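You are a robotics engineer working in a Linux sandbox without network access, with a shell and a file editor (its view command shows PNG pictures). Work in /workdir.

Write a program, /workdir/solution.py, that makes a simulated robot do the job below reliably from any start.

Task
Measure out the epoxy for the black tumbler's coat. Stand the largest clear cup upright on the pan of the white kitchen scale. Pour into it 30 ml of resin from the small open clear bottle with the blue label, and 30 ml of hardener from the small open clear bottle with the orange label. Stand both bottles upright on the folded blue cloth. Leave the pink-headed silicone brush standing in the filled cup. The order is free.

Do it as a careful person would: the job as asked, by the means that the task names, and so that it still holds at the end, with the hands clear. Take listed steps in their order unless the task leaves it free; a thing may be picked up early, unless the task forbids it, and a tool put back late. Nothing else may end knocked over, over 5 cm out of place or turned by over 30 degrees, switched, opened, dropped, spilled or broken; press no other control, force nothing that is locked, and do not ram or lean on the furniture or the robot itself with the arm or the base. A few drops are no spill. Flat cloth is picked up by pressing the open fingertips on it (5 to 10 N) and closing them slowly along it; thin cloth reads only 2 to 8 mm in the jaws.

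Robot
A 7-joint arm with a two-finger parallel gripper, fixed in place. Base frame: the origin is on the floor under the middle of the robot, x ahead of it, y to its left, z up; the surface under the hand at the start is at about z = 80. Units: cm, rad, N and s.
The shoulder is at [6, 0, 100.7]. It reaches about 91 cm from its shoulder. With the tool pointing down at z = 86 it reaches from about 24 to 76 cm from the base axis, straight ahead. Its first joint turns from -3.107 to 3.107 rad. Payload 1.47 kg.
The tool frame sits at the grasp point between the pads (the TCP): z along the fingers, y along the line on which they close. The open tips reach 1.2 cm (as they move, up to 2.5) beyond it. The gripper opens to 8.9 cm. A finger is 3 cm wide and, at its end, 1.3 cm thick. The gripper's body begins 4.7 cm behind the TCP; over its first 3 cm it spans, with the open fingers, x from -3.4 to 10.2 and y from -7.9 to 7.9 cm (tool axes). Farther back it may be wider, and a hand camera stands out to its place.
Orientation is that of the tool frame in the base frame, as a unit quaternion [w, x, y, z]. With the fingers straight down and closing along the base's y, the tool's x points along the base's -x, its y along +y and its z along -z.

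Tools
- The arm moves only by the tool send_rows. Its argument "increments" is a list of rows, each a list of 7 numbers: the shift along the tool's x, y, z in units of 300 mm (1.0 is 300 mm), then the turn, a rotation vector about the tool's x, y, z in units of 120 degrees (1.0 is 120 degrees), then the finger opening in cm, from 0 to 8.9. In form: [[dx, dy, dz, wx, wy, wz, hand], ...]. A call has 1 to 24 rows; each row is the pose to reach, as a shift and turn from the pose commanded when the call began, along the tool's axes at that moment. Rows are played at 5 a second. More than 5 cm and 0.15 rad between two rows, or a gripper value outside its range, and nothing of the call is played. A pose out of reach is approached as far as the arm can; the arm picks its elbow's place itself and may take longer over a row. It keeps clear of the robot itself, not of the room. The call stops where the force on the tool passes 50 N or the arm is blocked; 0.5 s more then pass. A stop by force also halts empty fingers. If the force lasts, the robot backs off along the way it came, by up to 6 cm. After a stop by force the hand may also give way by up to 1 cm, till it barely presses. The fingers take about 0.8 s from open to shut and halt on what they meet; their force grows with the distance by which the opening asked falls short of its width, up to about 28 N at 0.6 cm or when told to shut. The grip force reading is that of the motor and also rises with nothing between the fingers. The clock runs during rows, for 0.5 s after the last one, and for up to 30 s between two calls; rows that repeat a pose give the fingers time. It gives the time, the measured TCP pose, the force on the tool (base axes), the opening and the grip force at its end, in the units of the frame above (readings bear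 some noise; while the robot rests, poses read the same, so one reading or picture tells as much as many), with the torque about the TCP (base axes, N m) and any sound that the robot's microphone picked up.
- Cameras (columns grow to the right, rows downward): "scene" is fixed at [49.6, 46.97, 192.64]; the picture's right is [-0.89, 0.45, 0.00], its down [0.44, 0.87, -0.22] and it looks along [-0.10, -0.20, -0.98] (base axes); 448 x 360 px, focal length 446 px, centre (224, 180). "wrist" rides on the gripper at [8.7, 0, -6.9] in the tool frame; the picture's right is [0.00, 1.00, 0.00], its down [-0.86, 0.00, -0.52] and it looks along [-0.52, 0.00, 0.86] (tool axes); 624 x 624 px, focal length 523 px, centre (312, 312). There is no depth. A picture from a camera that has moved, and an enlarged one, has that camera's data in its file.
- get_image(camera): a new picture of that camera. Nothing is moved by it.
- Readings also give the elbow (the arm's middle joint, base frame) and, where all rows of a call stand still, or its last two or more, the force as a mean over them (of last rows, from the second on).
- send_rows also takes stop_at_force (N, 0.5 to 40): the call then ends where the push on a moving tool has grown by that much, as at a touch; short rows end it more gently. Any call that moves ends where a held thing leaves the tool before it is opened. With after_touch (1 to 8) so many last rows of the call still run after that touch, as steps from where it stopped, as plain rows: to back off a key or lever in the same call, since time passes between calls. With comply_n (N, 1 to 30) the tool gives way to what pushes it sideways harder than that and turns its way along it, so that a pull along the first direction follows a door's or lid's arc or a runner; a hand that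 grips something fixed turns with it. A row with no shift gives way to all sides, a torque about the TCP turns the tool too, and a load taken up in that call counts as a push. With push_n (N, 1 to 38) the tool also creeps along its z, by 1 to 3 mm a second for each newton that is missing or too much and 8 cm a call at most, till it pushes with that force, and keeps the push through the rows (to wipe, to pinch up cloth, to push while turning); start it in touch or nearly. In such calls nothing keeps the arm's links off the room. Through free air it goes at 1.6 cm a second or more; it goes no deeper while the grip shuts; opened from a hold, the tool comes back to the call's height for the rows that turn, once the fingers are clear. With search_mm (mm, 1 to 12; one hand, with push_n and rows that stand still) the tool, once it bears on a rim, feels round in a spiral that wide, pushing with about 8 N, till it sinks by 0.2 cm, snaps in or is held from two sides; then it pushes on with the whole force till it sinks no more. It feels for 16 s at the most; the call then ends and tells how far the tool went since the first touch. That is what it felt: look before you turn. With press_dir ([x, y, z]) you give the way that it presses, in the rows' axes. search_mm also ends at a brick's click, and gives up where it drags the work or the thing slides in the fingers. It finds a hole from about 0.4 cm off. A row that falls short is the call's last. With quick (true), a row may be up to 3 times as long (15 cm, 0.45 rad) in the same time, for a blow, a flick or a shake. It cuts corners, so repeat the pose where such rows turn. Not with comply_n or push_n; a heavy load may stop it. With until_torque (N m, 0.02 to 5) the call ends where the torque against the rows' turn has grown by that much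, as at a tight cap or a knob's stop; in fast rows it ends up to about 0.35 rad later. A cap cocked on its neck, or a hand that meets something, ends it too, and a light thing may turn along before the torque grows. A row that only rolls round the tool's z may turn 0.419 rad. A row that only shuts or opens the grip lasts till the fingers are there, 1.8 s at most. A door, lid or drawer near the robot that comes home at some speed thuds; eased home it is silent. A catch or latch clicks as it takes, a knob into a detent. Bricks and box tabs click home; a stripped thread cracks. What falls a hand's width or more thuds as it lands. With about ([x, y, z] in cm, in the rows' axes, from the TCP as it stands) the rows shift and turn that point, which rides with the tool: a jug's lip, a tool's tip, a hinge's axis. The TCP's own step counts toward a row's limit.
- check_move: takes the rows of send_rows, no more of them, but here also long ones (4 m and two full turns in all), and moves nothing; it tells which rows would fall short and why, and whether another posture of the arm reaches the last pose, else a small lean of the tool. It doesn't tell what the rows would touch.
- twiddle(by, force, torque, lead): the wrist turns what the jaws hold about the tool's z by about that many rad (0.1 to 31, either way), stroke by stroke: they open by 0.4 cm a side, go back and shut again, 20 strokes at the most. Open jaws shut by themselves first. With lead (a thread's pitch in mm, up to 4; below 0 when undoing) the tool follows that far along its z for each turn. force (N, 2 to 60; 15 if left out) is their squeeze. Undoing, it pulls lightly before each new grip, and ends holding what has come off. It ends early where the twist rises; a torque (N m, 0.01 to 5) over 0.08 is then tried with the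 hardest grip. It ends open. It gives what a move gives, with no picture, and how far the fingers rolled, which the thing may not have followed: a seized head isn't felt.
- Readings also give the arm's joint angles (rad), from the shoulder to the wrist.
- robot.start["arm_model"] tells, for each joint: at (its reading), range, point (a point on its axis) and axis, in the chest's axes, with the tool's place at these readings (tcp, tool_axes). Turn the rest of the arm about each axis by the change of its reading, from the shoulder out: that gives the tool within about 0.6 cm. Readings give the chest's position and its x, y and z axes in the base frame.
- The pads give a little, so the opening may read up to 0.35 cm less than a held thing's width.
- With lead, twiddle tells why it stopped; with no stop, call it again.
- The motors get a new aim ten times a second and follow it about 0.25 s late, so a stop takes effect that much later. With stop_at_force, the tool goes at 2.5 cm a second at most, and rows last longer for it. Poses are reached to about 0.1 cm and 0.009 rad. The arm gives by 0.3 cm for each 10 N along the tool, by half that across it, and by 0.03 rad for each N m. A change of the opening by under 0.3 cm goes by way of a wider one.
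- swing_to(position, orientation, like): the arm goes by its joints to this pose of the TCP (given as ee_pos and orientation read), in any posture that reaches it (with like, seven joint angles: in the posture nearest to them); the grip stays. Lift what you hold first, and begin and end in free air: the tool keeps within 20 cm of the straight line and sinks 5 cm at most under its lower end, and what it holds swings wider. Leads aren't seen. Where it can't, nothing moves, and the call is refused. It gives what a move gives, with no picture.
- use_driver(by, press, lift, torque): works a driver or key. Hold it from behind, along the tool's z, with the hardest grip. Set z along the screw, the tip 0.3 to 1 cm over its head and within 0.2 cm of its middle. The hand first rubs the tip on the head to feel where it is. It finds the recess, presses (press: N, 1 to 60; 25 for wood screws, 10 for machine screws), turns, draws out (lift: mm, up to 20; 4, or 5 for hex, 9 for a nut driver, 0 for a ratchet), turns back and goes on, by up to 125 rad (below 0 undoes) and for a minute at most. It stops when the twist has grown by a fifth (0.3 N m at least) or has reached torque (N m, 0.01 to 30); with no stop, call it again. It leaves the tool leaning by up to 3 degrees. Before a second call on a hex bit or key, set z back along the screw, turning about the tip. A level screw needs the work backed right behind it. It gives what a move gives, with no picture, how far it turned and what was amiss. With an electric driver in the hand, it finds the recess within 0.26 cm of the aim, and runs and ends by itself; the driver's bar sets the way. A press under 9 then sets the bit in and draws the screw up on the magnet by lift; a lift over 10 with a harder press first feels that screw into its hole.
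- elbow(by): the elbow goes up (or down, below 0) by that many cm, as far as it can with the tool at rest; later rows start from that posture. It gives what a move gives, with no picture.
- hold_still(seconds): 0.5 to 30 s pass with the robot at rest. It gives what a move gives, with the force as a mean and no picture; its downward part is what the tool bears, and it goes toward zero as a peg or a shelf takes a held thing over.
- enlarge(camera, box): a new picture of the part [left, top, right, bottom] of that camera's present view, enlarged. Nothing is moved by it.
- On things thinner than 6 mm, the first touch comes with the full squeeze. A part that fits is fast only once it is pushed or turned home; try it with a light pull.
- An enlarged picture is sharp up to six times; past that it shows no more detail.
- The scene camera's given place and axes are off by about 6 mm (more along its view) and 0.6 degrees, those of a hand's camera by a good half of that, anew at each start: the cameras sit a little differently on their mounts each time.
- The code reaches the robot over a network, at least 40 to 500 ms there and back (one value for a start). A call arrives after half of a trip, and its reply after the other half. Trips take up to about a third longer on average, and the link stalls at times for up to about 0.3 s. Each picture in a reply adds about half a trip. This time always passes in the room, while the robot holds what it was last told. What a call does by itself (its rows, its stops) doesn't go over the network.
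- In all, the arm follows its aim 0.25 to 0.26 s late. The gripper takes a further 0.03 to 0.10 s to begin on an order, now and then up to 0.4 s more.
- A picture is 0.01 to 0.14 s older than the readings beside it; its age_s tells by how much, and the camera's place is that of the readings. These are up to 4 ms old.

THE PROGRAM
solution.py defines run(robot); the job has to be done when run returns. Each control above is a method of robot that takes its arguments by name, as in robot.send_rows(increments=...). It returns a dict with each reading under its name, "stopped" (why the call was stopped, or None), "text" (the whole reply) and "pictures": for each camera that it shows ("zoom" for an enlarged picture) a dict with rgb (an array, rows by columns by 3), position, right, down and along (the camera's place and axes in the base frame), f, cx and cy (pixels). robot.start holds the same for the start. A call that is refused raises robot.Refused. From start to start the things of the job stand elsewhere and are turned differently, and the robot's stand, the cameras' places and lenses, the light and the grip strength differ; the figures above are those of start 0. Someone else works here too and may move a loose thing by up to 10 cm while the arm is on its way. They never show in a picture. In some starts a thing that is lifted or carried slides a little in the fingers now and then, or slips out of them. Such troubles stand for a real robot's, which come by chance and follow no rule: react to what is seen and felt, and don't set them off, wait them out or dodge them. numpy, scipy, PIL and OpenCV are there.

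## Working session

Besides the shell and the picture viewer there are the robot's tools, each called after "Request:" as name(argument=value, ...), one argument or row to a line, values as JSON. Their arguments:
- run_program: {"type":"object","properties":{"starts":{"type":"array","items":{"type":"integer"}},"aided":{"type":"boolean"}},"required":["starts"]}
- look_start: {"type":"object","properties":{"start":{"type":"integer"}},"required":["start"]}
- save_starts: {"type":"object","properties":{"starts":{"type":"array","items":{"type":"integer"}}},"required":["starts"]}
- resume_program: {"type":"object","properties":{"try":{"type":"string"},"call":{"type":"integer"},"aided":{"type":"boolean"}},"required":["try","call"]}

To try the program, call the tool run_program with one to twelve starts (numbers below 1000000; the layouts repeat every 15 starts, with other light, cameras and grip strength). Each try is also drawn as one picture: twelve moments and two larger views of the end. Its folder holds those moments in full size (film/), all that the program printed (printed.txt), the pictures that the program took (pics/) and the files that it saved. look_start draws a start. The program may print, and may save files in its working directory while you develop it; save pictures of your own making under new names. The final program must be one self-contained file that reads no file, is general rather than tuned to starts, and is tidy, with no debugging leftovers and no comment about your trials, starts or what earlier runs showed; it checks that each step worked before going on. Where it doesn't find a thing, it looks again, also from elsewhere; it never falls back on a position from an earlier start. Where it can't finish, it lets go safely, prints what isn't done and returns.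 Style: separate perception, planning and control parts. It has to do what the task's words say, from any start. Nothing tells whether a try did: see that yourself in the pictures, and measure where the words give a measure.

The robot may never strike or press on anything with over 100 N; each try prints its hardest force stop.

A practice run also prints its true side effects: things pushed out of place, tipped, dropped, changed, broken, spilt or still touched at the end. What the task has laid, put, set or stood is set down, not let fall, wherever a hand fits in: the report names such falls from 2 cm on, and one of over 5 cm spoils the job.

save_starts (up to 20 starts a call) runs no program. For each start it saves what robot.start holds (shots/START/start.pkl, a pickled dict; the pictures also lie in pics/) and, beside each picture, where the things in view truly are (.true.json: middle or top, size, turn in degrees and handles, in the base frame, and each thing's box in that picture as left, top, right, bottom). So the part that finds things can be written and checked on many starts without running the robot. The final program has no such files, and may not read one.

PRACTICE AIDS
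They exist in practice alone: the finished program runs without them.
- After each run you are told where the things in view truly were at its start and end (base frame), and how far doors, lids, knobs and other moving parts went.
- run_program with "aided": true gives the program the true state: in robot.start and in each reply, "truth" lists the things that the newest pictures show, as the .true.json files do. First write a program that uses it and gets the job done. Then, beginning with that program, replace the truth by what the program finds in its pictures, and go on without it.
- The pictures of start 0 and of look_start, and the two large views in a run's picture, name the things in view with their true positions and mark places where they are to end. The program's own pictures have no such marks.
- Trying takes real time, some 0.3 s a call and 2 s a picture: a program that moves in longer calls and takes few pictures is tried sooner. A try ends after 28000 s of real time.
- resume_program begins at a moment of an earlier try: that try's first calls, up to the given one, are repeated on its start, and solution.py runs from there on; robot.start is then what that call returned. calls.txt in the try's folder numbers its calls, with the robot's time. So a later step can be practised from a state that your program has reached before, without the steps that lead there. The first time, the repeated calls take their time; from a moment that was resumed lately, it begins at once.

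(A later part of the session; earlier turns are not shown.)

```bash
cd /workdir; cat dev/src/2_reading.py dev/src/3_planning.py
```

```text
# The display's type face: 22 rows of 16 dots, in a cell of 1.2 by 1.65 cm.
GLYPHS = {
    '0': '000007e01ff03ff83c7c3c3c783c783e783e781e781e781e781e783e783e783c3c3c3c7c3ff81ff00fe00000',
    '1': '000003e00fe01fe03fe039e021e001e001e001e001e001e001e001e001e001e001e001e03ffe3ffe3ffe0000',
    '2': '000007e01ff83ffc3e3c7c3e381e003e003c007c00f801f003e007c00f801f003e003c007ffe7ffe7ffe0000',
    '3': '000007e01ff83ffc7c7c783c383c003c003c01f803f003f003fc003c001e001e781e7c3e7ffc3ffc1ff00180',
    '4': '000000f800f801f803f803f807f80f780e781e783c7838787878707cffffffff7fff00780078007800380000',
    '5': '00003ffc3ffc3ffc3c003c003c003c003ff03ffc3ffc7c3e001e001e001e001e781e7c3e3ffc1ff80ff00000',
    '6': '000003e00ff81ffc3e3c3c1c3c00780078407bf87ffc7f7c7c3e781e781e781e3c1e3c3e1ffc1ffc07f00080',
    '7': '00007ffe7ffe7ffe003e003c0038007800f000f001e001e003c003c007c0078007800f800f800f000f000000',
    '8': '000007f01ffc3ffc3c3e3c1e3c1e3c1e3e3c1ffc0ff81ffc3e3e3c1e781f781f7c1f7c1e3e7e1ffc0ff80000',
    '9': '00000fe01ff03ff87c7c783c783e781e781e783e7c3e3ffe3ffe0fde001e001c183c7c7c3ff81ff00fe00000',
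    'g': '0f8e1ffe3ffe3c3e7c1e781e781e781e781e781e781e7c1e3e3e3ffe1fde031e001e181e3c3e3ffc1ff803e0',
}
DOT, GLYPH_PITCH, TEXT_RESOLUTION, TEXT_HALF = 0.075, 1.22, 20, np.array([2.8, 1.1])


def without_shading(patch):
    return patch - cv2.GaussianBlur(patch, (0, 0), 0.25 * TEXT_RESOLUTION)


@lru_cache(maxsize=None)
def text_template(grams):
    """The display's text for this weight, dark on light, with its shading removed."""
    digits = str(grams)
    size = 0.927 if len(digits) > 2 else 1.0
    left = -(len(digits) + 0.62) * GLYPH_PITCH / 2
    cells = [(digit, left + k * GLYPH_PITCH, -0.24) for k, digit in enumerate(digits)]
    cells.append(('g', left + (len(digits) + 0.5) * GLYPH_PITCH, 0.18))
    x, y = flat_grid(np.zeros(3), TEXT_HALF, TEXT_RESOLUTION)[..., :2].astype(np.float32).transpose(2, 0, 1)
    ink = np.zeros_like(x)
    for glyph, across, down in cells:
        dots = np.unpackbits(np.frombuffer(bytes.fromhex(GLYPHS[glyph]), np.uint8)).reshape(22, 16)
        ink += cv2.remap(dots.astype(np.float32), (x / size - across) / DOT + 7.5,
                         (-y / size - down) / DOT + 10.5, cv2.INTER_LINEAR)
    return without_shading(-cv2.GaussianBlur(ink, (0, 0), 0.9))


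def display_text(view, scale):
    """The weight whose text is most like the display's, that likeness, and its lead over similar texts."""
    grid = flat_grid(display_of(scale), TEXT_HALF + 0.8, TEXT_RESOLUTION, scale.heading)
    patch = without_shading(cv2.GaussianBlur(view.sample(view.grey, grid, 0), (0, 0), 0.6))
    limit = np.percentile(np.abs(patch), 96)
    patch = np.clip(patch, -limit, limit)
    matches = [cv2.minMaxLoc(cv2.matchTemplate(patch, text_template(grams), cv2.TM_CCOEFF_NORMED))[1::2]
               for grams in range(200)]
    best, *rivals = sorted(range(200), key=lambda grams: -matches[grams][0])[:12]
    likeness, (column, row) = matches[best]
    template = text_template(best)
    text = patch[row:row + template.shape[0], column:column + template.shape[1]]
    gain = max(np.sum(text * template) / np.sum(template ** 2), 1e-6)
    differences = [template - text_template(rival) for rival in rivals]
    lead = min(1 + 2 * np.sum((text / gain - template) * each) / np.sum(each ** 2) for each in differences)
    return best, likeness, lead


def read_display(view, scale):
    """The grams that the scale shows, or None where the text is not clear enough."""
    grams, likeness, lead = display_text(view, scale)
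    return grams if likeness > 0.75 and lead > 0.35 else None


def fit_ring(eye, rays):
    """Centre and pitch of the neck ring whose outline the rays graze, and the share of them that do."""
    def misses(x, pitch):
        axis = np.array([np.cos(pitch), 0, -np.sin(pitch)])
        outer, bottom, top = (np.linalg.norm(eye - edge + rays * ((edge - eye) @ axis / (rays @ axis))[:, None], axis=1)
                              for edge in x[:3] + np.outer(RING_EDGES, axis))
        return np.maximum(outer - RING_OUTER, LIP_RADIUS - np.maximum(bottom, top))
    middle = rays.mean(0)
    guess = eye + middle * RING_OUTER / np.percentile(np.linalg.norm(rays - middle, axis=1), 75)
    rough = {pitch: least_squares(misses, guess, loss='soft_l1', f_scale=0.03, args=(pitch,))
             for pitch in deg(np.arange(10, 56, 5))}
    pitch = min(rough, key=lambda each: rough[each].cost)
    fit = least_squares(lambda x: misses(x, x[3]) - x[4], [*rough[pitch].x, pitch, 0], loss='cauchy', f_scale=0.02)
    return fit.x[:3], fit.x[3], np.mean(np.abs(fit.fun) < 0.025)


def held_bottle(view, colour, hand):
    """How a bottle sits in the hand, or None. Its neck ring is a cone, so the ring's hole shifts as it tilts."""
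    mask = (cv2.GaussianBlur(view.colours[colour], (0, 0), 1) > 0.45).astype(np.uint8)
    _, labels, stats, _ = cv2.connectedComponentsWithStats(mask)
    for k in np.nonzero(stats[1:, cv2.CC_STAT_AREA] > 3500)[0] + 1:
        outlines = cv2.findContours((labels == k).astype(np.uint8), cv2.RETR_LIST, cv2.CHAIN_APPROX_NONE)[0]
        pixels = np.vstack(outlines)[::4, 0]
        pixels = pixels[np.all((pixels > 1) & (pixels < np.array(labels.shape[::-1]) - 2), 1)]
        if len(pixels) > 120:
            rays = np.column_stack([(pixels - view.centre) / view.focal, np.ones(len(pixels))]) @ view.axes
            centre, pitch, share = fit_ring((view.eye - hand.p) @ hand.R, rays @ hand.R)
            if share > 0.7 and 0 < centre[0] < 7 and abs(centre[1]) < 0.9 and 0 < pitch < deg(60):
                return Hold(centre * [1, 0, 1], pitch)
    return None


def held_head(view, hand):
    """The rear end of a held brush's head in the tool frame, judged by its width, or None."""
    count, labels, stats, _ = cv2.connectedComponentsWithStats((view.colours['pink'] > 0.3).astype(np.uint8))
    if count < 2 or stats[1:, cv2.CC_STAT_AREA].max() < 1500:
        return None
    mask = labels == 1 + stats[1:, cv2.CC_STAT_AREA].argmax()
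    rear = np.nonzero(mask.sum(1) > 15)[0].max()
    width = mask[max(0, rear - 70):rear].sum(1).max()
    pixel = np.array([np.nonzero(mask[rear])[0].mean(), rear])
    ray = np.append((pixel - view.centre) / view.focal, 1) @ view.axes
    head = (view.eye + ray * view.focal * HEAD_WIDTH / width - hand.p) @ hand.R
    return head if abs(head[1]) < 2 and np.linalg.norm(head) < 14 else None


def shows_pink(view, place, radius):
    """Whether a piece of the brush's head is seen within a level circle."""
    spots = flat_grid(place, radius, 10)
    inside = np.linalg.norm(spots - place, axis=2) < radius
    return np.sum(inside & (view.sample(view.colours['pink'], spots, 0) > 0.15)) > 60


class World:
    """Where the things were last seen."""

    def __init__(self):
        self.things = {}
        self.lost = set()
        self.small_cups = []
        self.mount = np.zeros(6)
        self.scene_mount = np.zeros(6)

    def lies_on(self, name, place, margin=0.0):
        """Whether a place is on the scale or the cloth, at least the margin inside its outline."""
        if name not in self.things:
            return False
        middle, heading, _ = self.things[name]
        size = (CLOTH_SIDE, CLOTH_SIDE)
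        if name == 'scale':
            middle, size = middle - SCALE_OFFSET * level(heading), SCALE_SIZE
        offset = [(place - middle) @ level(heading - np.pi / 2), (place - middle) @ level(heading)]
        return bool(np.all(np.abs(offset) < np.array(size) / 2 - margin))

    def floor_at(self, place):
        return PAN_Z if self.lies_on('scale', place) else CLOTH_Z if self.lies_on('cloth', place) else TABLE_Z

    def sightings(self, view, name):
        around = view.aim(TABLE_Z + 6)
        half = min(35.0, 0.9 * np.linalg.norm(around - view.eye))
        if name == 'scale':
            return find_scales(view, around, half)
        if name == 'cloth':
            return find_cloths(view, around, half + 5)
        found = []
        for floor in (TABLE_Z, PAN_Z, CLOTH_Z):
            if name == 'cup':
                candidates = find_cups(view, LARGE_CUP, floor, around, half, empty=floor != PAN_Z)
            elif name == 'brush':
                candidates = find_brushes(view, floor, around, half)
            else:
                candidates = find_bottles(view, LABELS[name], floor, around, half)
            found += [one for one in candidates if self.floor_at(one.place) == floor]
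        return found

    def believes(self, name, sighting):
        """A sighting far from a thing's last place counts only if it is the better one or the thing is lost."""
        known = self.things.get(name)
        return (known is None or name in self.lost or apart(sighting.place, known.place) < 15
                or sighting.score > known.score)

    def update(self, view, names):
        """Look for these things in a view; gives the names of those that it shows whole."""
        seen = set()
        for name in names:
            believed = [one for one in self.sightings(view, name) if self.believes(name, one)]
            best = max(believed, key=lambda one: one.score, default=None)
            if best is None:
                continue
            whole = name != 'cloth' or best.score > 0.92
            if whole:
                seen.add(name)
            if whole or name not in self.things or not could_be_part(best, self.things[name]):
                self.things[name] = best
        self.lost -= seen
        return seen

    def align_scene(self, view):
        """Shift the fixed camera so that it shows the cloth where the hand's camera does."""
        cloth = self.things['cloth']
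        for seen in find_cloths(view, cloth.place, 22):
            if seen.score > 0.92 and apart(seen.place, cloth.place) < 3.5:
                self.scene_mount[:3] = view.axes @ (cloth.place - seen.place)

    def note_small_cups(self, view):
        for cup in find_cups(view, SMALL_CUP, TABLE_Z, view.aim(TABLE_Z + 6), 30):
            others = [self.things[name].place for name in ('cup', *LABELS) if name in self.things]
            if cup.score > 0.6 and all(apart(cup.place, other) > 5 for other in others):
                self.small_cups = [old for old in self.small_cups if apart(old, cup.place) > 4] + [cup.place]

    def obstacles(self, but):
        """Upright cylinders (place, radius, top) round the tall things other than the named one."""
        found = [(place, SMALL_CUP.rim, TABLE_Z + SMALL_CUP.height) for place in self.small_cups]
        for name, (place, _, _) in self.things.items():
            if name == 'cup' and name != but:
                found.append((place, LARGE_CUP.rim, place[2] + LARGE_CUP.height))
            elif name in LABELS and name != but:
                found.append((place, BOTTLE_RADIUS, place[2] + SHOULDER_HEIGHT))
                found.append((place, RING_OUTER, place[2] + BOTTLE_HEIGHT))
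        return found


# ======================================================================================
# Planning
# ======================================================================================

SHOULDER = np.array([6.0, 0.0, 0.0])
CRUISE_Z = TABLE_Z + 25.0
CAMERA_DOWN = deg(59)
BOTTLE_PITCH, BOTTLE_GRIP = deg(30), 7.5
BRUSH_PITCH, BRUSH_GRIP, BRUSH_LEAN = deg(58), 11.6, deg(30)
PAD_CORNER = np.array([-1.5, 0.0, 2.45])

# A way to take or leave a thing: the hand's pose there, the vector from it to where the hand
# waits, the opening of the fingers round the thing, and how awkward it is for the arm.
Approach = namedtuple('Approach', 'pose back opening cost')


def bearing(place):
    return heading_of(place - SHOULDER)


def hand_turn(heading, pitch):
    """The fingers point along the heading and this far below the horizon, with the camera above."""
    z = level(heading) * np.cos(pitch) - UP * np.sin(pitch)
    x = level(heading) * np.sin(pitch) + UP * np.cos(pitch)
    return np.column_stack([x, np.cross(z, x), z])


def hand_heading(pose):
    return heading_of(np.cross(UP, pose.R[:, 1]))


def hand_pitch(pose):
    return float(np.arctan2(-pose.R[2, 2], pose.R[2, 0]))


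def swerve_of(pose):
    """How far the hand's heading is turned from the arm's."""
    return (hand_heading(pose) - bearing(pose.p) + np.pi) % (2 * np.pi) - np.pi


def shifted(pose, vector):
    return Pose(pose.p + vector, pose.R)


def aloft(pose):
    return Pose(at_height(pose.p, max(pose.p[2], CRUISE_Z)), pose.R)


def line(start, end, step=3.5, swivel=0.12):
    """Poses along the straight line, no farther from each other than the step and the swivel."""
    vector = turn_between(start.R, end.R)
    count = int(np.ceil(max(np.linalg.norm(end.p - start.p) / step, np.linalg.norm(vector) / swivel, 1)))
    return [Pose(start.p + (end.p - start.p) * share, start.R @ turn(vector * share))
            for share in np.arange(1, count + 1) / count]


def view_pose(target, z, swerve=0.0, pitch=CAMERA_DOWN):
    """A pose within easy reach from which the camera looks down on the target."""
    heading = bearing(target) + swerve
    place = target - 6.0 * level(heading)
    reach = np.clip(apart(place, SHOULDER), 41, 70)
    return Pose(at_height(SHOULDER + reach * level(bearing(place)), z), hand_turn(heading, pitch))


def search_poses():
    """Views of the workplace: first one sweep over it, then its sides, its near and its far part."""
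    rounds = [((85, 57, 29, 1), 52, 54), ((-27, 110), 52, 54), ((95, 71, 43, 15, -13), 42, 59),
              ((-10, 15, 40, 65, 90), 64, 48)]
    return [[Pose(at_height(SHOULDER + reach * level(deg(angle)), TABLE_Z + 38), hand_turn(deg(angle), deg(pitch)))
             for angle in angles] for angles, reach, pitch in rounds]


def calibration_poses(scale):
    """Views of the scale's button from differently turned hands, near and far, in several parts of the picture."""
    poses = []
    for swerve, height, ahead, aside in ((-70, 24, 5, 0), (-35, 42, 12, 12), (0, 24, 6, 3), (35, 42, 12, -12),
                                         (70, 24, 0, 0)):
        heading = bearing(scale.place) + deg(swerve)
        target = button_of(scale) - ahead * level(heading) + aside * level(heading + np.pi / 2)
        poses.append(view_pose(target, TABLE_Z + height, deg(swerve)))
    return poses


def box_points(xs, ys, zs):
    return np.array(list(product(*(np.linspace(a, b, int(np.ceil((b - a) / 2.2)) + 1) for a, b in (xs, ys, zs)))))


@lru_cache(maxsize=None)
def hand_points(opening):
    """Points in the tool frame that fill the fingers, the gripper's body and the wrist."""
    gap = opening / 2
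    fingers = [box_points((-1.5, 1.5), ys, (-4.7, 2.4)) for ys in ((gap, gap + 1.4), (-gap - 1.4, -gap))]
    return np.vstack(fingers + [box_points((-3.4, 10.2), (-7.9, 7.9), (-7.7, -4.7)),
                                box_points((-7, 5), (-6, 6), (-19, -11)),
                                box_points((-9, -3), (-10, 10), (-28, -23))])


def room(points, obstacles):
    """The least distance from the points to the obstacles; below zero where they overlap."""
    least = np.inf
    for place, radius, top in obstacles:
        side, above = np.hypot(*(points[:, :2] - place[:2]).T) - radius, points[:, 2] - top
        least = min(least, np.where((side > 0) & (above > 0), np.hypot(side, above), np.maximum(side, above)).min())
    return least


def ranked(approaches, obstacles):
    """The approaches with the best first: room round the hand counts most, then ease."""
    def cost(approach):
        points = hand_points(approach.opening) @ approach.pose.R.T + approach.pose.p
        gap = room(np.vstack([points + approach.back * share for share in (0, 0.33, 0.67, 1)]), obstacles)
        return approach.cost + max(0.0, 3.0 - gap) ** 2
    return sorted(approaches, key=cost)


def cup_grasps(cup):
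    """Pinches of the cup's wall at the rim, with the pads leaning as the wall does."""
    for swerve, pitch, side in product(range(-80, 81, 20), (65, 50, 80), (1, -1)):
        heading = bearing(cup.place) + deg(swerve)
        place = cup.place + side * 3.9 * level(heading - np.pi / 2) - 0.5 * level(heading) + 8.6 * UP
        pose = Pose(place, turn(level(heading) * side * deg(5)) @ hand_turn(heading, deg(pitch)))
        yield Approach(pose, 7 * UP, 4.0, abs(swerve) / 50 + abs(pitch - 65) / 20)


def cup_landings(grasp, foot, pan):
    """Ways to stand the held cup, whose foot is given in the tool frame, on the pan."""
    for swerve in range(-80, 81, 20):
        R = turn(UP * (bearing(pan) + deg(swerve) - hand_heading(grasp))) @ grasp.R
        yield Approach(Pose(pan - R @ foot, R), 7 * UP, 4.0, abs(deg(swerve) - swerve_of(grasp)) + abs(swerve) / 100)


def side_cost(swerve, side):
    """A nearly level hand is best turned well aside, where the wrist is not stretched, and stays on its side."""
    return abs(abs(swerve) - 50) / 30 + (2.5 if swerve * side < 0 else 0)


def bottle_grasps(bottle, scale):
    """Grasps round the bottle's body, if possible from the side away from the scale."""
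    side = np.sign(bearing(scale.place) - bearing(bottle.place))
    for swerve in (*range(-90, -29, 10), *range(30, 91, 10)):
        R = hand_turn(bearing(bottle.place) + deg(swerve), BOTTLE_PITCH)
        yield Approach(Pose(bottle.place + BOTTLE_GRIP * UP, R), -9 * R[:, 2], 7.6, side_cost(swerve, side))


def bottle_point(hold, height, forward=0.0):
    """The point of a held bottle at this height over its foot and this far before its axis, in the tool frame."""
    return hold.point + np.array([forward, 0, height - RING_HEIGHT]) @ hand_turn(0, hold.pitch)


def bottle_landings(hold, cloth, side, taken):
    """Ways to stand the held bottle on the cloth; the first bottle leaves the nearer places free."""
    for k, swerve in product(range(8), (*range(-80, -29, 10), *range(30, 81, 10))):
        offset = level(cloth.heading + k * np.pi / 4) * (4.9 if k % 2 else 3.8)
        spot = cloth.place + offset
        if all(apart(spot, other) > 2 * BOTTLE_RADIUS + 1.5 for other in taken):
            R = hand_turn(bearing(spot) + deg(swerve), hold.pitch)
            far = offset @ level(bearing(spot) + deg(70)) * (-1 if taken else 1)
            yield Approach(Pose(spot - R @ bottle_point(hold, 0), R), -9 * R[:, 2], 7.6,
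                           side_cost(swerve, side) - far / 4)


def pour_headings(scale, side):
    """Headings for pouring, best first. Near the scale's own, the hand's camera sees the display through the cup."""
    def cost(heading):
        swerve = np.degrees(heading - bearing(scale.place))
        return (abs(np.degrees(abs(heading - scale.heading)) - 25) / 10 + max(0, 27 - abs(swerve)) / 4
                + (3 if swerve * side < 0 else 0))
    return sorted(bearing(scale.place) + deg([*range(-60, -19, 4), *range(20, 61, 4)]), key=cost)


class Spout(namedtuple('Spout', 'hold cup heading')):
    """Poses of the hand that tilt a held bottle forward over the cup. Tilts are in degrees."""

    REST = 9

    def pose(self, tilt, closer=0.0):
        """The lip comes in over the cup as the bottle tilts."""
        before = np.interp(tilt, (0, 30, 50, 65, 75), (9.0, 6.0, 3.5, 2.0, 1.5)) - closer
        above = np.interp(tilt, (0, 30, 50, 65, 78, 90), (16.0, 11.5, 7.5, 5.0, 3.4, 2.6)) - closer / 2
        lip = self.cup - before * level(self.heading) + (LARGE_CUP.height + above) * UP
        R = hand_turn(self.heading, self.hold.pitch + deg(tilt))
        return Pose(lip - R @ bottle_point(self.hold, BOTTLE_HEIGHT, LIP_RADIUS), R)

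    def tilt_of(self, hand):
        return np.degrees(hand_pitch(hand) - self.hold.pitch)

    def path(self, hand, tilt):
        start = self.tilt_of(hand)
        return [self.pose(each) for each in np.linspace(start, tilt, int(abs(tilt - start) / 5) + 2)[1:]]

    def pulse(self, tilt):
        """One short pour, which ends at rest where the camera sees the display through the cup's wall."""
        rest = tilt - self.REST
        return ([self.pose(tilt - less) for less in (6, 4, 2, *[0] * 11, 4)]
                + [self.pose(rest, closer) for closer in (0, 0.5, *[1.0] * 7)])


def brush_grasp(brush):
    """A pinch of the handle with the pads' lowest corner at the surface that the brush lies on."""
    R = hand_turn(brush.heading, BRUSH_PITCH)
    return Approach(Pose(brush.place - BRUSH_GRIP * level(brush.heading) - R @ PAD_CORNER, R), 6 * UP, 3.4, 0.0)


def brush_route(hold, cup, heading):
    """The held brush's tip goes in over the rim and down to the cup's floor, while the brush rises to its lean."""
    poses = []
    for height, lean in ((LARGE_CUP.height + 2.5, BRUSH_LEAN + deg(22)), (5.5, BRUSH_LEAN + deg(8)),
                         (CUP_FLOOR + 1.8, BRUSH_LEAN), (CUP_FLOOR + 0.3, BRUSH_LEAN)):
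        R = hand_turn(heading, hold.pitch + np.pi / 2 - lean)
        poses.append(Pose(cup + 1.9 * level(heading) + height * UP - R @ hold.point, R))
    return poses


class Dose:
    """Chooses the tilt, in degrees, of each short pour, and learns from the scale at which tilt the flow begins."""

    FLOW, DEGREES_PER_GRAM = 0.75, 0.15

    def __init__(self, grams):
        self.target, self.tare, self.poured = grams, None, 0
        self.onset, self.flowing = 84.0, False

    @property
    def missing(self):
        return self.target - self.poured

    @property
    def done(self):
        return self.missing < 0.7

    def excess(self, grams):
        """How far past the onset a pour must go to give these grams: the level sinks, and the lip acts as a weir."""
        return self.DEGREES_PER_GRAM * (self.poured + grams / 2) + (grams / self.FLOW) ** (2 / 3)

    def next_tilt(self):
        grams = self.missing if self.missing <= 3.5 else min(12 if self.flowing else 7, 0.65 * self.missing)
        return self.onset + self.excess(grams)

    def learn(self, tilt, shown):
        """A pour that gave little may have stalled, so the tilt only ever goes up by small steps."""
        grams = shown - self.tare - self.poured
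        error = tilt - self.excess(max(grams, 0.3)) - self.onset
        self.onset += min(error * (0.7 if self.flowing else 1), 2.0 if self.missing > 12 else 0.9)
        self.flowing = self.flowing or grams > 2
        self.poured += grams

    def distrust(self, degrees):
        """The bottle's tilt may be this much more than it is taken to be."""
        self.onset -= degrees
        self.flowing = False
```

```bash
cd /workdir; cat dev/src/4_control.py dev/src/5_job.py
```

```text
# ======================================================================================
# Control
# ======================================================================================

WIDE_OPEN, MAX_ROWS = 8.9, 24


class Setback(Exception):
    """A step did not go as it should."""


class Arm:
    """Moves the hand through poses in the base frame."""

    def __init__(self, robot):
        self.robot, self.reply, self.order = robot, robot.start, WIDE_OPEN

    @property
    def pose(self):
        w, x, y, z = self.reply['orientation']
        return Pose(np.array(self.reply['ee_pos'], float), Rotation.from_quat([x, y, z, w]).as_matrix())

    @property
    def opening(self):
        return self.reply['opening']

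    def rows(self, poses):
        now = self.pose
        return [[*map(float, (pose.p - now.p) @ now.R / 30), *map(float, turn_between(now.R, pose.R) / deg(120)),
                 float(self.order)] for pose in poses]

    def reaches(self, poses):
        return not self.robot.check_move(increments=self.rows(poses)).get('would fall short')

    def follow(self, waypoints, step=4.5):
        """Go through the waypoints along straight lines, by five steps a second."""
        poses = [pose for start, end in zip([self.pose, *waypoints], waypoints) for pose in line(start, end, step)]
        for first in range(0, len(poses), MAX_ROWS):
            part = poses[first:first + MAX_ROWS]
            self.reply = self.robot.send_rows(increments=self.rows(part))
            if self.reply['stopped']:
                raise Setback(self.reply['stopped'])
            if np.linalg.norm(self.pose.p - part[-1].p) > 1.5:
                raise Setback('the arm fell short of its aim')

    def move(self, *waypoints, step=3.5):
        self.follow(waypoints, step)

    def settle(self, pose, step=3.5):
        """Move to a pose, and make up for what the arm misses it by."""
        self.move(pose, step=step)
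        if np.linalg.norm(self.pose.p - pose.p) > 0.15:
            self.move(pose)

    def rise(self):
        """Go up clear of all things; a hand that is pitched past the vertical comes back on the way."""
        pose = aloft(self.pose)
        if hand_pitch(pose) > deg(90):
            pose = Pose(pose.p, hand_turn(hand_heading(pose), deg(75)))
        if self.pose.p[2] < CRUISE_Z - 1.5:
            self.move(pose)

    def raise_elbow(self):
        """Undo the elbow's drift to the side."""
        if abs(self.reply['joint angles'][2]) > 0.45:
            try:
                self.reply = self.robot.elbow(by=30)
            except self.robot.Refused:
                pass

    def swing(self, pose):
        """Take the empty hand to a pose high over the table, with the elbow up and the wrist unwound."""
        self.rise()
        x, y, z, w = map(float, Rotation.from_matrix(pose.R).as_quat())
        try:
            self.reply = self.robot.swing_to(position=[*map(float, pose.p)], orientation=[w, x, y, z],
                                             like=[bearing(pose.p), 0, 0, 1.5, 0, 1.2, 0])
        except self.robot.Refused:
            self.move(pose)
        if self.reply['stopped']:
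            raise Setback(self.reply['stopped'])
        self.raise_elbow()

    def grip(self, opening):
        self.order = opening
        self.reply = self.robot.send_rows(increments=[[0, 0, 0, 0, 0, 0, float(opening)]] * 2)

    def lower_to_touch(self, z, force=3.0):
        """Go down until something bears, slowly near the height z, where that should be. Tells if it did."""
        now = self.pose
        heights = [*np.arange(now.p[2], z + 0.8, -0.45)[1:], *np.arange(min(now.p[2], z + 0.8), z - 0.9, -0.15)[1:]]
        for first in range(0, len(heights), MAX_ROWS):
            poses = [Pose(at_height(now.p, height), now.R) for height in heights[first:first + MAX_ROWS]]
            self.reply = self.robot.send_rows(increments=self.rows(poses), stop_at_force=force)
            if self.reply['stopped']:
                return True
        return False

    def wait(self, seconds):
        self.reply = self.robot.hold_still(seconds=seconds)

    def picture(self, camera='wrist'):
        return self.robot.get_image(camera=camera)['pictures'][camera]


# ======================================================================================
# The job
# ======================================================================================

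# 30 ml of either part weigh a little over 30 g.
GRAMS = {'resin': 31.0, 'hardener': 30.6}
GRIP_WIDTHS = {'cup': (0.3, 1.8), 'resin': (4.6, 5.7), 'hardener': (4.6, 5.7), 'brush': (0.45, 1.5)}


class Job:
    def __init__(self, robot):
        self.arm, self.world = Arm(robot), World()
        self.doses = {name: Dose(grams) for name, grams in GRAMS.items()}
        self.view, self.viewed_from, self.seen = None, None, set()
        self.held, self.grasp, self.bias = None, None, None
        self.doubted = {}
        self.prepared = False
        self.weight_without_brush = None

    # ---- looking

    def snap(self):
        self.view, self.viewed_from = View(self.arm.picture(), self.world.mount), self.arm.pose

    def look(self, *names):
        """Take a picture and find the named things in it, or all; gives the names of those seen."""
        self.snap()
        self.seen = self.world.update(self.view, names or [name for name in THINGS if name != self.held])
        if not names:
            self.world.note_small_cups(self.view)
        return self.seen

    def go_look(self, pose):
        if np.linalg.norm(pose.p - self.arm.pose.p) > 1 or np.linalg.norm(turn_between(pose.R, self.arm.pose.R)) > 0.05:
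            self.arm.swing(pose)
        if self.arm.order < WIDE_OPEN:
            self.arm.grip(WIDE_OPEN)
        return self.look()

    def search(self, names):
        """Sweep over the workplace until these things have been seen."""
        self.world.lost = set(names)
        for poses in search_poses():
            for pose in poses:
                self.go_look(pose)
            if not self.world.lost:
                break

    def glimpse(self, name):
        """Look for a thing round its last place, from above and from aside; tells if it was seen well."""
        if name not in self.world.things:
            return False
        for height, swerve in ((26, 0), (38, 0), (28, 40), (28, -40)):
            target = self.middle_of(name)
            if name in self.go_look(view_pose(target, TABLE_Z + height + (6 if name == 'cloth' else 0), deg(swerve))):
                if apart(self.middle_of(name), target) < 5:
                    return True
        return False

    def middle_of(self, name):
        place, heading, _ = self.world.things[name]
        return place - level(heading) * {'scale': PAN_OFFSET * 0.7, 'brush': BRUSH_LENGTH / 2}.get(name, 0)

    def locate(self, name):
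        """Where a thing is now."""
        if not self.glimpse(name):
            self.search([name])
            if not self.glimpse(name):
                raise Setback(f'the {name} is not to be seen')
        return self.world.things[name]

    def doubt(self, name, place):
        """Break off to look for a thing afresh, unless that was done before and showed it in this very place."""
        if apart(self.doubted.get(name, SHOULDER), place) > 1:
            self.doubted[name] = place
            raise Setback(f'the {name} is not where it was')

    def calibrate(self):
        """Find how the hand's camera sits on its mount by viewing the scale from several sides."""
        for _ in range(2):
            looks = []
            for pose in calibration_poses(self.locate('scale')):
                self.arm.swing(pose)
                if self.look('scale'):
                    looks.append((self.view, self.world.things['scale']))
            mount = fit_mount(looks) if len(looks) >= 3 else None
            if mount is not None:
                self.world.mount = mount
                return

    def prepare(self):
        self.search(THINGS)
        self.calibrate()
        self.locate('cloth')
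        self.world.align_scene(View(self.arm.robot.start['pictures']['scene']))
        self.prepared = True

    def weigh(self):
        """Read the scale in the last picture, or else from other sides."""
        for swerve in (30, -30, 60, -60, None):
            grams = read_display(self.view, self.world.things['scale'])
            if grams is not None or swerve is None:
                return grams
            self.go_look(view_pose(display_of(self.world.things['scale']), CRUISE_Z, deg(swerve)))

    # ---- taking and leaving

    def choose(self, approaches, name):
        """The best of the approaches that the arm can make from where it is."""
        for approach in ranked(approaches, self.world.obstacles(but=name))[:25]:
            waiting = shifted(approach.pose, approach.back)
            if self.arm.reaches([aloft(waiting), waiting, approach.pose, aloft(approach.pose)]):
                return approach
        raise Setback(f'the arm finds no way with the {name}')

    def drift(self, name, expected):
        """Look whether a thing is still where it was; gives the small correction that the picture shows."""
        if not self.look(name):
            self.doubt(name, expected.place)
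        now = self.world.things[name]
        turned = abs(np.sin(now.heading - expected.heading)) if name == 'brush' else 0
        if apart(now.place, expected.place) > 1.5 or turned > 0.1:
            raise Setback(f'the {name} has been moved')
        return now.place - expected.place

    def reach_for(self, name, approaches):
        """Bring the open fingers to just before a thing, checking on the way that it stays put."""
        sighting = self.locate(name)
        approach = self.choose(approaches(sighting), name)
        self.grasp, self.arm.order = approach, approach.opening
        waiting = shifted(approach.pose, approach.back)
        self.arm.move(aloft(waiting))
        correction = self.drift(name, sighting)
        for pose, step in ((waiting, 3.5), (shifted(approach.pose, 0.6 * approach.back), 1.5)):
            self.arm.settle(shifted(pose, correction), step)
            correction = self.drift(name, sighting)
        return approach._replace(pose=shifted(approach.pose, correction))

    def take(self, name, approach):
        """Shut the fingers on a thing."""
        self.grasp = approach._replace(pose=self.arm.pose)
        self.held = name
        self.arm.grip(0)
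        self.check_grip()

    def has_grip(self):
        least, most = GRIP_WIDTHS[self.held]
        return least < self.arm.opening < most

    def check_grip(self):
        if not self.has_grip():
            raise Setback(f'the {self.held} is not in the fingers')

    def lift(self):
        self.arm.move(shifted(self.arm.pose, 2 * UP), step=1.0)
        self.check_grip()
        self.arm.move(aloft(self.arm.pose), step=2.5)
        self.check_grip()

    def set_down(self, approach, force=3.0):
        """Lower the held thing from above until it bears, let go and back away."""
        self.arm.settle(shifted(approach.pose, 2.5 * UP), step=2.5)
        self.check_grip()
        if not self.arm.lower_to_touch(approach.pose.p[2], force):
            raise Setback(f'nothing bears the {self.held}')
        self.let_go(approach)

    def let_go(self, approach):
        self.arm.grip(approach.opening)
        self.held = None
        self.arm.move(shifted(self.arm.pose, approach.back), step=2.0)
        self.arm.rise()

    def make_safe(self):
        """Put what is still held back where it was taken, and lift the hand clear."""
        if self.held:
            self.arm.wait(0.5)
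            if self.has_grip():
                self.arm.rise()
                as_taken = turn(UP * (hand_heading(self.arm.pose) - hand_heading(self.grasp.pose))) @ self.grasp.pose.R
                self.arm.move(Pose(self.arm.pose.p, as_taken), aloft(self.grasp.pose), shifted(self.grasp.pose, 4 * UP))
                self.arm.lower_to_touch(self.grasp.pose.p[2])
            self.let_go(self.grasp)
        elif self.grasp and np.linalg.norm(self.arm.pose.p - self.grasp.pose.p) < 0.9 * np.linalg.norm(self.grasp.back):
            self.arm.move(shifted(self.grasp.pose, self.grasp.back), step=2.0)
        self.arm.rise()

    # ---- the cup

    def cup_is_on_pan(self):
        scale = self.locate('scale')
        return 'cup' in self.seen and apart(self.world.things['cup'].place, scale.place) < 2.5

    def move_cup(self):
        approach = self.reach_for('cup', cup_grasps)
        foot = (self.world.things['cup'].place - approach.pose.p) @ approach.pose.R
        self.arm.settle(approach.pose, step=1.5)
        self.take('cup', approach)
        self.lift()
        scale = self.world.things['scale']
        self.arm.move(view_pose(display_of(scale), CRUISE_Z + 3, 0.0, deg(82)))
        self.check_grip()
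        if not self.look('scale'):
            self.doubt('scale', scale.place)
        pan = self.world.things['scale'].place
        landing = self.choose(cup_landings(approach.pose, foot, pan), 'cup')
        self.arm.move(aloft(landing.pose))
        self.world.things['cup'] = Sighting(pan, 0.0, 0.0)
        self.set_down(landing)

    # ---- the bottles

    def bottle_is_on_cloth(self, name):
        return self.world.lies_on('cloth', self.locate(name).place, margin=BOTTLE_RADIUS - 1)

    def bottle_hold(self, hold):
        """How the bottle sits in the hand, after any slide that the last picture shows."""
        seen = held_bottle(self.view, LABELS[self.held], self.viewed_from)
        if seen is None or np.linalg.norm(seen.point - hold.point) < 0.15 and abs(seen.pitch - hold.pitch) < deg(3.5):
            return hold
        self.doses[self.held].distrust(1.0 + max(0.0, np.degrees(seen.pitch - hold.pitch)))
        return seen

    def take_bottle(self, name):
        approach = self.reach_for(name, partial(bottle_grasps, scale=self.world.things['scale']))
        self.arm.settle(approach.pose, step=1.5)
        self.take(name, approach)
        self.snap()
        hand = self.arm.pose
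        seen = held_bottle(self.view, LABELS[name], hand)
        ring = seen.point if seen else (self.world.things[name].place + RING_HEIGHT * UP - hand.p) @ hand.R * [1, 0, 1]
        self.lift()
        return Hold(ring, hand_pitch(hand))

    def choose_spout(self, hold):
        for heading in pour_headings(self.world.things['scale'], swerve_of(self.arm.pose))[:12]:
            spout = Spout(hold, self.world.things['cup'].place, heading)
            if self.arm.reaches([aloft(spout.pose(0)), *map(spout.pose, (0, 30, 65, 105))]):
                return spout
        raise Setback('the arm cannot pour there')

    def come_to_cup(self, hold):
        """Bring the upright bottle beside the cup, and check both once more."""
        for _ in range(4):
            spout = self.choose_spout(hold)
            self.arm.move(aloft(self.arm.pose), aloft(spout.pose(0)), spout.pose(0))
            self.check_grip()
            if not self.look('cup') or self.world.things['cup'].place[2] != PAN_Z:
                raise Setback('the cup is not on the scale')
            if not held_bottle(self.view, LABELS[self.held], self.viewed_from):
                self.doubt(self.held, spout.cup)
            hold, cup = self.bottle_hold(hold), self.world.things['cup'].place
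            if apart(cup, spout.cup) < 1.5:
                return Spout(hold, cup, spout.heading)
        raise Setback('the cup keeps moving')

    def read_tilted(self, spout, before):
        """Read the scale while the bottle rests just short of pouring, or else from farther back."""
        rest = spout.tilt_of(self.arm.pose)
        for tilt in (rest, rest - 5, 58, 48, 38, 25):
            if tilt < rest:
                self.arm.follow(spout.path(self.arm.pose, tilt))
            self.snap()
            shown = read_display(self.view, self.world.things['scale'])
            if shown is not None and before - 3 <= shown <= before + 60:
                return shown
        raise Setback('the scale cannot be read')

    def pour(self, dose, hold):
        """Pour in short tilts, reading the scale after each, until the dose is in the cup."""
        spout = self.come_to_cup(hold)
        try:
            self.arm.follow(spout.path(self.arm.pose, 66))
            self.snap()
            for _ in range(20):
                spout = spout._replace(hold=self.bottle_hold(spout.hold))
                tilt = dose.next_tilt()
                if dose.done or tilt > 115:
                    break
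                if abs(tilt - spout.REST - spout.tilt_of(self.arm.pose)) > 3.5:
                    self.arm.follow(spout.path(self.arm.pose, tilt - spout.REST))
                self.arm.follow(spout.pulse(tilt))
                self.check_grip()
                dose.learn(tilt, self.read_tilted(spout, dose.tare + dose.poured))
        finally:
            self.arm.follow(spout.path(self.arm.pose, 0))
        return spout.hold

    def stand_on_cloth(self, hold):
        name, side, cloth = self.held, swerve_of(self.arm.pose), self.world.things['cloth']
        taken = [other.place for key, other in self.world.things.items()
                 if key in LABELS and key != name and self.world.lies_on('cloth', other.place, -2)]
        self.snap()
        hold = self.bottle_hold(hold)
        self.arm.rise()
        landing = self.choose(bottle_landings(hold, cloth, side, taken), name)
        self.arm.move(aloft(landing.pose))
        overview = View(self.arm.picture('scene'), self.world.scene_mount)
        if not all(could_be_part(part, cloth) for part in find_cloths(overview, cloth.place, 22)):
            self.doubt('cloth', cloth.place)
        self.world.things[name] = Sighting(landing.pose.p + landing.pose.R @ bottle_point(hold, 0), 0.0, 0.0)
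        self.set_down(landing)

    def use_bottle(self, name):
        """Pour what is still missing from a bottle and stand it on the cloth."""
        dose = self.doses[name]
        self.locate('cloth')
        if not dose.done:
            if not self.cup_is_on_pan():
                self.move_cup()
                if not self.cup_is_on_pan():
                    raise Setback('the cup is not on the scale')
            shown = self.weigh()
            if shown is None:
                raise Setback('the scale cannot be read')
            if dose.tare is None:
                dose.tare = shown
            dose.poured = shown - dose.tare
        hold = self.take_bottle(name)
        if not dose.done:
            hold = self.pour(dose, hold)
        self.stand_on_cloth(hold)

    # ---- the brush

    def brush_is_in_cup(self):
        if self.weight_without_brush is None:
            return False
        cup = self.locate('cup')
        if shows_pink(self.view, cup.place + 2 * UP, LARGE_CUP.floor):
            return True
        self.locate('scale')
        return (self.weigh() or 0) > self.weight_without_brush + 3

    def brush_hold(self, hold, pinch):
        """The brush's tip and slant in the hand, after any slip that the last picture shows."""
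        head = held_head(self.view, self.arm.pose)
        if head is None:
            raise Setback('the brush has turned in the fingers')
        if self.bias is None:
            self.bias = head - (hold.point - HEAD_LENGTH * hand_turn(0, hold.pitch)[0])
        head = head - self.bias
        along = (head - pinch) / np.linalg.norm(head - pinch)
        return Hold(head + HEAD_LENGTH * along, float(np.arctan2(along[0], along[2])))

    def move_brush(self):
        self.locate('scale')
        self.weight_without_brush = self.weigh() or np.inf
        approach = self.reach_for('brush', lambda brush: [brush_grasp(brush)])
        tip = self.world.things['brush'].place + BRUSH_AXIS * UP
        self.arm.settle(shifted(approach.pose, 1.2 * UP), step=1.5)
        self.arm.lower_to_touch(approach.pose.p[2])
        touched = max(self.arm.pose.p[2], approach.pose.p[2] - 0.3)
        self.arm.move(Pose(at_height(approach.pose.p, touched + 0.15), approach.pose.R))
        self.take('brush', approach)
        hand = self.arm.pose
        hold = Hold((tip - hand.p) @ hand.R * [1, 0, 1], BRUSH_PITCH)
        pinch = hold.point - BRUSH_GRIP * hand_turn(0, BRUSH_PITCH)[0]
        self.bias = None
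        self.snap()
        self.brush_hold(hold, pinch)
        self.lift()
        cup = self.world.things['cup']
        self.arm.move(view_pose(cup.place - 3 * level(bearing(cup.place)), CRUISE_Z, deg(15), BRUSH_PITCH))
        self.arm.raise_elbow()
        cup = cup.place + self.drift('cup', cup)
        hold = self.brush_hold(hold, pinch)
        heading = next((heading for heading in bearing(cup) + deg([15, 30, -15, -30, 45, -45, 60, -60, 80, -80])
                        if self.arm.reaches(brush_route(hold, cup, heading))), None)
        if heading is None:
            raise Setback('the arm finds no way with the brush')
        self.arm.settle(brush_route(hold, cup, heading)[0])
        self.snap()
        *way, landing = brush_route(self.brush_hold(hold, pinch), cup, heading)
        self.arm.move(*way, step=1.5)
        self.arm.lower_to_touch(landing.p[2] + 0.5, 2.0)
        self.let_go(Approach(landing, -4 * landing.R[:, 2], 2.8, 0.0))

    # ---- the whole

    def steps(self):
        """What is to be done, how to tell that it is, and how to do it."""
        yield 'find the things', lambda: self.prepared, self.prepare
        yield 'stand the cup on the scale', self.cup_is_on_pan, self.move_cup
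        for name, dose in self.doses.items():
            yield (f'pour the {name} and stand its bottle on the cloth',
                   lambda name=name, dose=dose: dose.done and self.bottle_is_on_cloth(name),
                   partial(self.use_bottle, name))
        yield 'stand the brush in the cup', self.brush_is_in_cup, self.move_brush

    def achieve(self, is_done, do=None, tries=6):
        """Repeat a step until it is seen to be done; tells if it is."""
        for remaining in range(tries, -1, -1):
            try:
                self.make_safe()
                if is_done():
                    return True
                if remaining and do:
                    do()
            except (Setback, ValueError, self.arm.robot.Refused) as setback:
                print(f'Setback: {setback}')
        return False

    def work(self):
        """Do the job and look it over; gives what is not done. Without the first two steps, no other makes sense."""
        steps = list(self.steps())
        for number, (_, is_done, do) in enumerate(steps):
            if not self.achieve(is_done, do) and number < 2:
                return [aim for aim, _, _ in steps[number:]]
        return [aim for aim, is_done, _ in steps if not self.achieve(is_done, tries=0)]


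def run(robot):
    job = Job(robot)
    undone = job.work()
    print('Poured: ' + ', '.join(f'{dose.poured} g of {name}' for name, dose in job.doses.items()))
    print('Not done: ' + '; '.join(undone) if undone else 'Done.')
```

```bash
cd /workdir; cat dev/log.py dev/build.py dev/ed.py dev/lg.sh dev/tp.py dev/tr2.py dev/collect.py dev/util.py
```

```text
# ---- dev logging (never in the final file)
import time as _time, json as _json, traceback as _tb
np.set_printoptions(precision=2,suppress=True,linewidth=200)
_LOG=open('log.txt','w'); _TN={'cup':'large mixing cup','resin':'fast resin bottle','hardener':'fast hardener bottle','cloth':'folded cleaning cloth','scale':'kitchen scale pan','brush':'silicone brush'}
_truth={}; _n=[0]
def L(*a): print(*a,file=_LOG,flush=True)
class _Robot:
    def __init__(s,r): s._r=r; s.start=r.start; s.Refused=r.Refused
    def __getattr__(s,k):
        f=getattr(s._r,k)
        def g(**kw):
            _n[0]+=1
            try: r=f(**kw)
            except s.Refused as e: L(f'  #{_n[0]} {k} REFUSED',e); raise
            t=r.get('truth')
            if t:
                if isinstance(t,dict): t=t.get('things',t)
                for x in t:
                    o=_truth.get(x['name']); c=lambda y: np.array(y.get('centre',y.get('top')),float)
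                    if o and x['name'] in (*_TN.values(),'kitchen scale') and np.linalg.norm(c(o)-c(x))>0.6: L('    TRUE',x['name'],c(o),'->',c(x),x.get('yaw'),x.get('tilt'))
                    _truth[x['name']]=x
            if k in('send_rows','swing_to','hold_still','elbow'):
                L(f"  #{_n[0]} {k[:5]} n={len(kw.get('increments',[]))} t={r['time_s']} p={r['ee_pos']} o={r['opening']} F={r['wrist_force']} q={np.array(r['joint angles'])}",r['stopped'] or '',r.get('sound') or '')
            elif k=='check_move' and r.get('would fall short'): L(f'  #{_n[0]} check',str(r.get('would fall short'))[:200])
            elif k=='get_image': L(f'  #{_n[0]} image',kw['camera'])
            return r
        return g
_hb=held_bottle
def held_bottle(v,c,h):
    r=_hb(v,c,h); L('    ring',r and (r.point,round(np.degrees(r.pitch),1))); return r
def _wrap(cls,name,show=True):
    f=getattr(cls,name)
    def g(self,*a,**k):
        L('>',name,*[x for x in a if isinstance(x,(str,int,float))])
        r=f(self,*a,**k)
        if show and r is not None: L('<',name,r if not isinstance(r,Approach) else (r.pose.p,round(np.degrees(swerve_of(r.pose))),round(r.cost,2)))
        return r
    setattr(cls,name,g)
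for _m in 'calibrate weigh choose take lift set_down make_safe cup_is_on_pan move_cup bottle_is_on_cloth take_bottle come_to_cup read_tilted stand_on_cloth brush_is_in_cup brush_hold move_brush search drift doubt'.split():
    if hasattr(Job,_m): _wrap(Job,_m)
_upd=World.update
def _update(self,view,names):
    t0=_time.process_time(); seen=_upd(self,view,names); o=[]
    for n in seen:
        s=self.things[n]; x=_truth.get(_TN[n]); e=''
        if x:
            c=np.array(x.get('centre',x.get('top')),float)
            if n=='brush': c=c+7.75*level(deg(x['yaw']+90))
            e=f' err={apart(c,s.place):.2f}'
        o.append(f'{n} {s.place} s={s.score:.2f}{e}')
    L('    saw',' | '.join(o),'' if len(names)>2 else f'(of {names})',f'{_time.process_time()-t0:.1f}s'); return seen
World.update=_update
_fm=fit_mount
def fit_mount(looks):
    m=_fm(looks); L('MOUNT',len(looks),m is not None and (m[:3],np.degrees(m[3:]))); return m
_learn=Dose.learn
def _l(self,tilt,shown):
    _learn(self,tilt,shown); L(f'POUR tilt={tilt:.1f} shown={shown} poured={self.poured} onset={self.onset:.1f}')
Dose.learn=_l
_run=run
def run(robot):
    try: _run(_Robot(robot))
    except Exception: L(_tb.format_exc()); print(_tb.format_exc()[-700:])
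import sys,glob
s=''.join(open(f).read() for f in sorted(glob.glob('/workdir/dev/src/[0-9]_*.py')))
for extra in sys.argv[1:]: s+='\n\n'+open(f'/workdir/dev/{extra}.py').read()
open('/workdir/solution.py','w').write(s)
compile(s,'solution.py','exec'); print(len(s.splitlines()),'lines')
def sub(p,old,new,cnt=1):
    s=open(p).read(); assert s.count(old)>=1,(p,old); open(p,'w').write(s.replace(old,new,cnt))
def between(p,a,b,new):
    s=open(p).read(); i=s.index(a); j=s.index(b,i) if b else len(s); open(p,'w').write(s[:i]+new+s[j:])
H,P,R,PL,C,J=[f'/workdir/dev/src/{n}.py' for n in '0_head 1_perception 2_reading 3_planning 4_control 5_job'.split()]
#!/bin/bash
# lg.sh RUN FROMPATTERN N
grep -v -E "check " /workdir/runs/$1/log.txt | awk -v p="$2" '$0~p{f=1} f' | cut -c1-${4:-170} | sed -e 's/ q=\[[^]]*\]*//' -e 's/np.float64//g' -e 's/array//g' | head -$3
import sys,time; sys.path.insert(0,'/workdir/dev')
from util import *
exec(open('/workdir/dev/src/0_head.py').read()+open('/workdir/dev/src/1_perception.py').read())
np.set_printoptions(precision=2,suppress=True,linewidth=170)
def things(s):
    t={}
    for f in glob.glob(f'/workdir/shots/{s%15}/pics/*.true.json'):
        for x in json.load(open(f))['things']: t.setdefault(x['name'],x)
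    return t
if __name__=='__main__':
  which=sys.argv[1].split(',')
  for s in (1,3,4,5,6,7,8,11,12,13):
    T=things(s); out={k:[] for k in which}; t0=time.time()
    for n,f in enumerate(sorted(glob.glob(f'runs/010_start{s}/pics/*_wrist.png'))):
        v=View(load(f)); a=v.aim(85); 
        for k in which:
            if k=='cup': r=find_cups(v,LARGE_CUP,80,a,30); c=T['large mixing cup']['centre']
            if k=='small': r=find_cups(v,SMALL_CUP,80,a,30); c=T.get('mixing cup',{'centre':[0,0,0]})['centre']
            if k=='blue': r=find_bottles(v,'blue',80,a,30); c=T['fast resin bottle']['centre']
            if k=='orange': r=find_bottles(v,'orange',80,a,30); c=T['fast hardener bottle']['centre']
            if k=='cloth': r=find_cloths(v,a,35); c=T['folded cleaning cloth']['centre']
            if k=='brush': r=find_brushes(v,80,a,35); b=T['silicone brush']; c=np.array(b['centre'])+7.75*level(deg(b['yaw']+90))
            if k=='scale': r=find_scales(v,a,35); c=T['kitchen scale pan']['top']
            for x in r: out[k].append(f"{n}:{x.place[0]-c[0]:+.2f},{x.place[1]-c[1]:+.2f}"+(f" h{x.heading if k in ('cup','small') else np.degrees(x.heading)%360:.2f}" if x.heading else '')+f" s{x.score:.2f}")
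    for k in which: print(s,k,' | '.join(out[k]))
  print(time.time()-t0)
import sys; sys.path.insert(0,'/workdir/dev')
from tr import *
t0=time.time()
for k,(s,n,v,h,p,a) in enumerate(D):
    r=held_bottle(v,LABELS[n],h); print(r and f'{np.degrees(r.pitch-a):+.1f}/{np.linalg.norm(r.point-p*[1,0,1]):.2f}',end=' ' if k%9<8 else '\n')
print(time.time()-t0)
def hand_of(v):
    A=np.array([[0,1,0],[-0.857,0,-0.515],[-0.515,0,0.857]]); R=v.axes.T@A
    return Pose(v.eye-R@np.array([8.7,0,-6.9]),R)
for f in sorted(glob.glob('dev/data/01*/*wrist.png')):
    m=np.array([0.4,0.05,-0.15,*deg([-0.52,-0.11,-0.05])]) if f[9:12] in('015','016') else np.array([0.29,-0.03,0.17,*deg([-0.2,0.05,-0.12])])
    p=load(f); r=held_bottle(View(p,m),'orange',hand_of(View(p))); print(f,r and (r.point,np.degrees(r.pitch)))
# collect held-bottle pictures with the logged ring results
import sys,re; sys.path.insert(0,'/workdir/dev')
from tp import *
def held_pics(run):
    fs=sorted(glob.glob(f'/workdir/runs/{run}/pics/*_wrist.png'),key=lambda f:int(os.path.basename(f).split('_')[0]))[1:]
    L=open(f'/workdir/runs/{run}/log.txt').read().split('\n')
    m=[float(x) for x in re.findall(r'-?\d+\.\d*',[l for l in L if l.startswith('MOUNT')][0])]; m=np.array(m[:3]+list(deg(m[3:6])))
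    k=-1; name=None; out={}
    for l in L:
        if 'image wrist' in l: k+=1
        if l.startswith('> take '): name=l.split()[2]
        if l.startswith('    ring'):
            v=[float(x) for x in re.findall(r'-?\d+\.\d*',l.replace('float64',''))]; out[k]=(run,fs[k],name,m,v)
    return list(out.values())
if __name__=='__main__':
    A=[]
    for run in sys.argv[2:]:
        h=held_pics(run); print(run,' '.join(f'{x[4][-1]:.0f}' if x[4] else 'N' for x in h[:45]))
        for x in h[:32]:
            p=load(x[1]); p['rgb']=cv2.imencode('.png',p['rgb'])[1]; A.append((*x,p))
    for i in range(0,len(A),70): pickle.dump(A[i:i+70],open(f'/workdir/dev/data/held_{sys.argv[1]}_{i//70}.pkl','wb'))
import json, cv2, numpy as np, pickle, glob, os
def load(path):
    path=path.replace('.png','').replace('.json','')
    d=json.load(open(path+'.json'))
    for k in('position','right','down','along'): d[k]=np.array(d[k],float)
    d['rgb']=cv2.imread(path+'.png')[:,:,::-1].copy()
    return d
def save(name,rgb): cv2.imwrite('/workdir/view/'+name,np.ascontiguousarray(rgb[:,:,::-1]) if rgb.ndim==3 else rgb)
def tile(ims,n,size=None):
    if size: ims=[cv2.resize(i,size,interpolation=cv2.INTER_AREA) for i in ims]
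    ims=list(ims)+[np.zeros_like(ims[0])]*(-len(ims)%n)
    return np.vstack([np.hstack(ims[i:i+n]) for i in range(0,len(ims),n)])
def proj(pic,P):
    d=np.asarray(P,float)-pic['position']; z=d@pic['along']
    return np.stack([pic['cx']+pic['f']*(d@pic['right'])/z,pic['cy']+pic['f']*(d@pic['down'])/z],-1)
def back(pic,u,v,z):
    d=pic['along']+pic['right']*(u-pic['cx'])/pic['f']+pic['down']*(v-pic['cy'])/pic['f']
    return pic['position']+d*(z-pic['position'][2])/d[2]
def rect(pic,o,ex,ey,w,h,res,interp=cv2.INTER_LINEAR):
    """plane patch centred at o, ex to the right, ey downwards"""
    W,H=int(round(w*res)),int(round(h*res))
    X,Y=np.meshgrid((np.arange(W)-(W-1)/2)/res,(np.arange(H)-(H-1)/2)/res)
    uv=proj(pic,np.asarray(o)+X[...,None]*np.asarray(ex)+Y[...,None]*np.asarray(ey)).astype(np.float32)-0.5
    return cv2.remap(pic['rgb'],uv[...,0],uv[...,1],interp)
```

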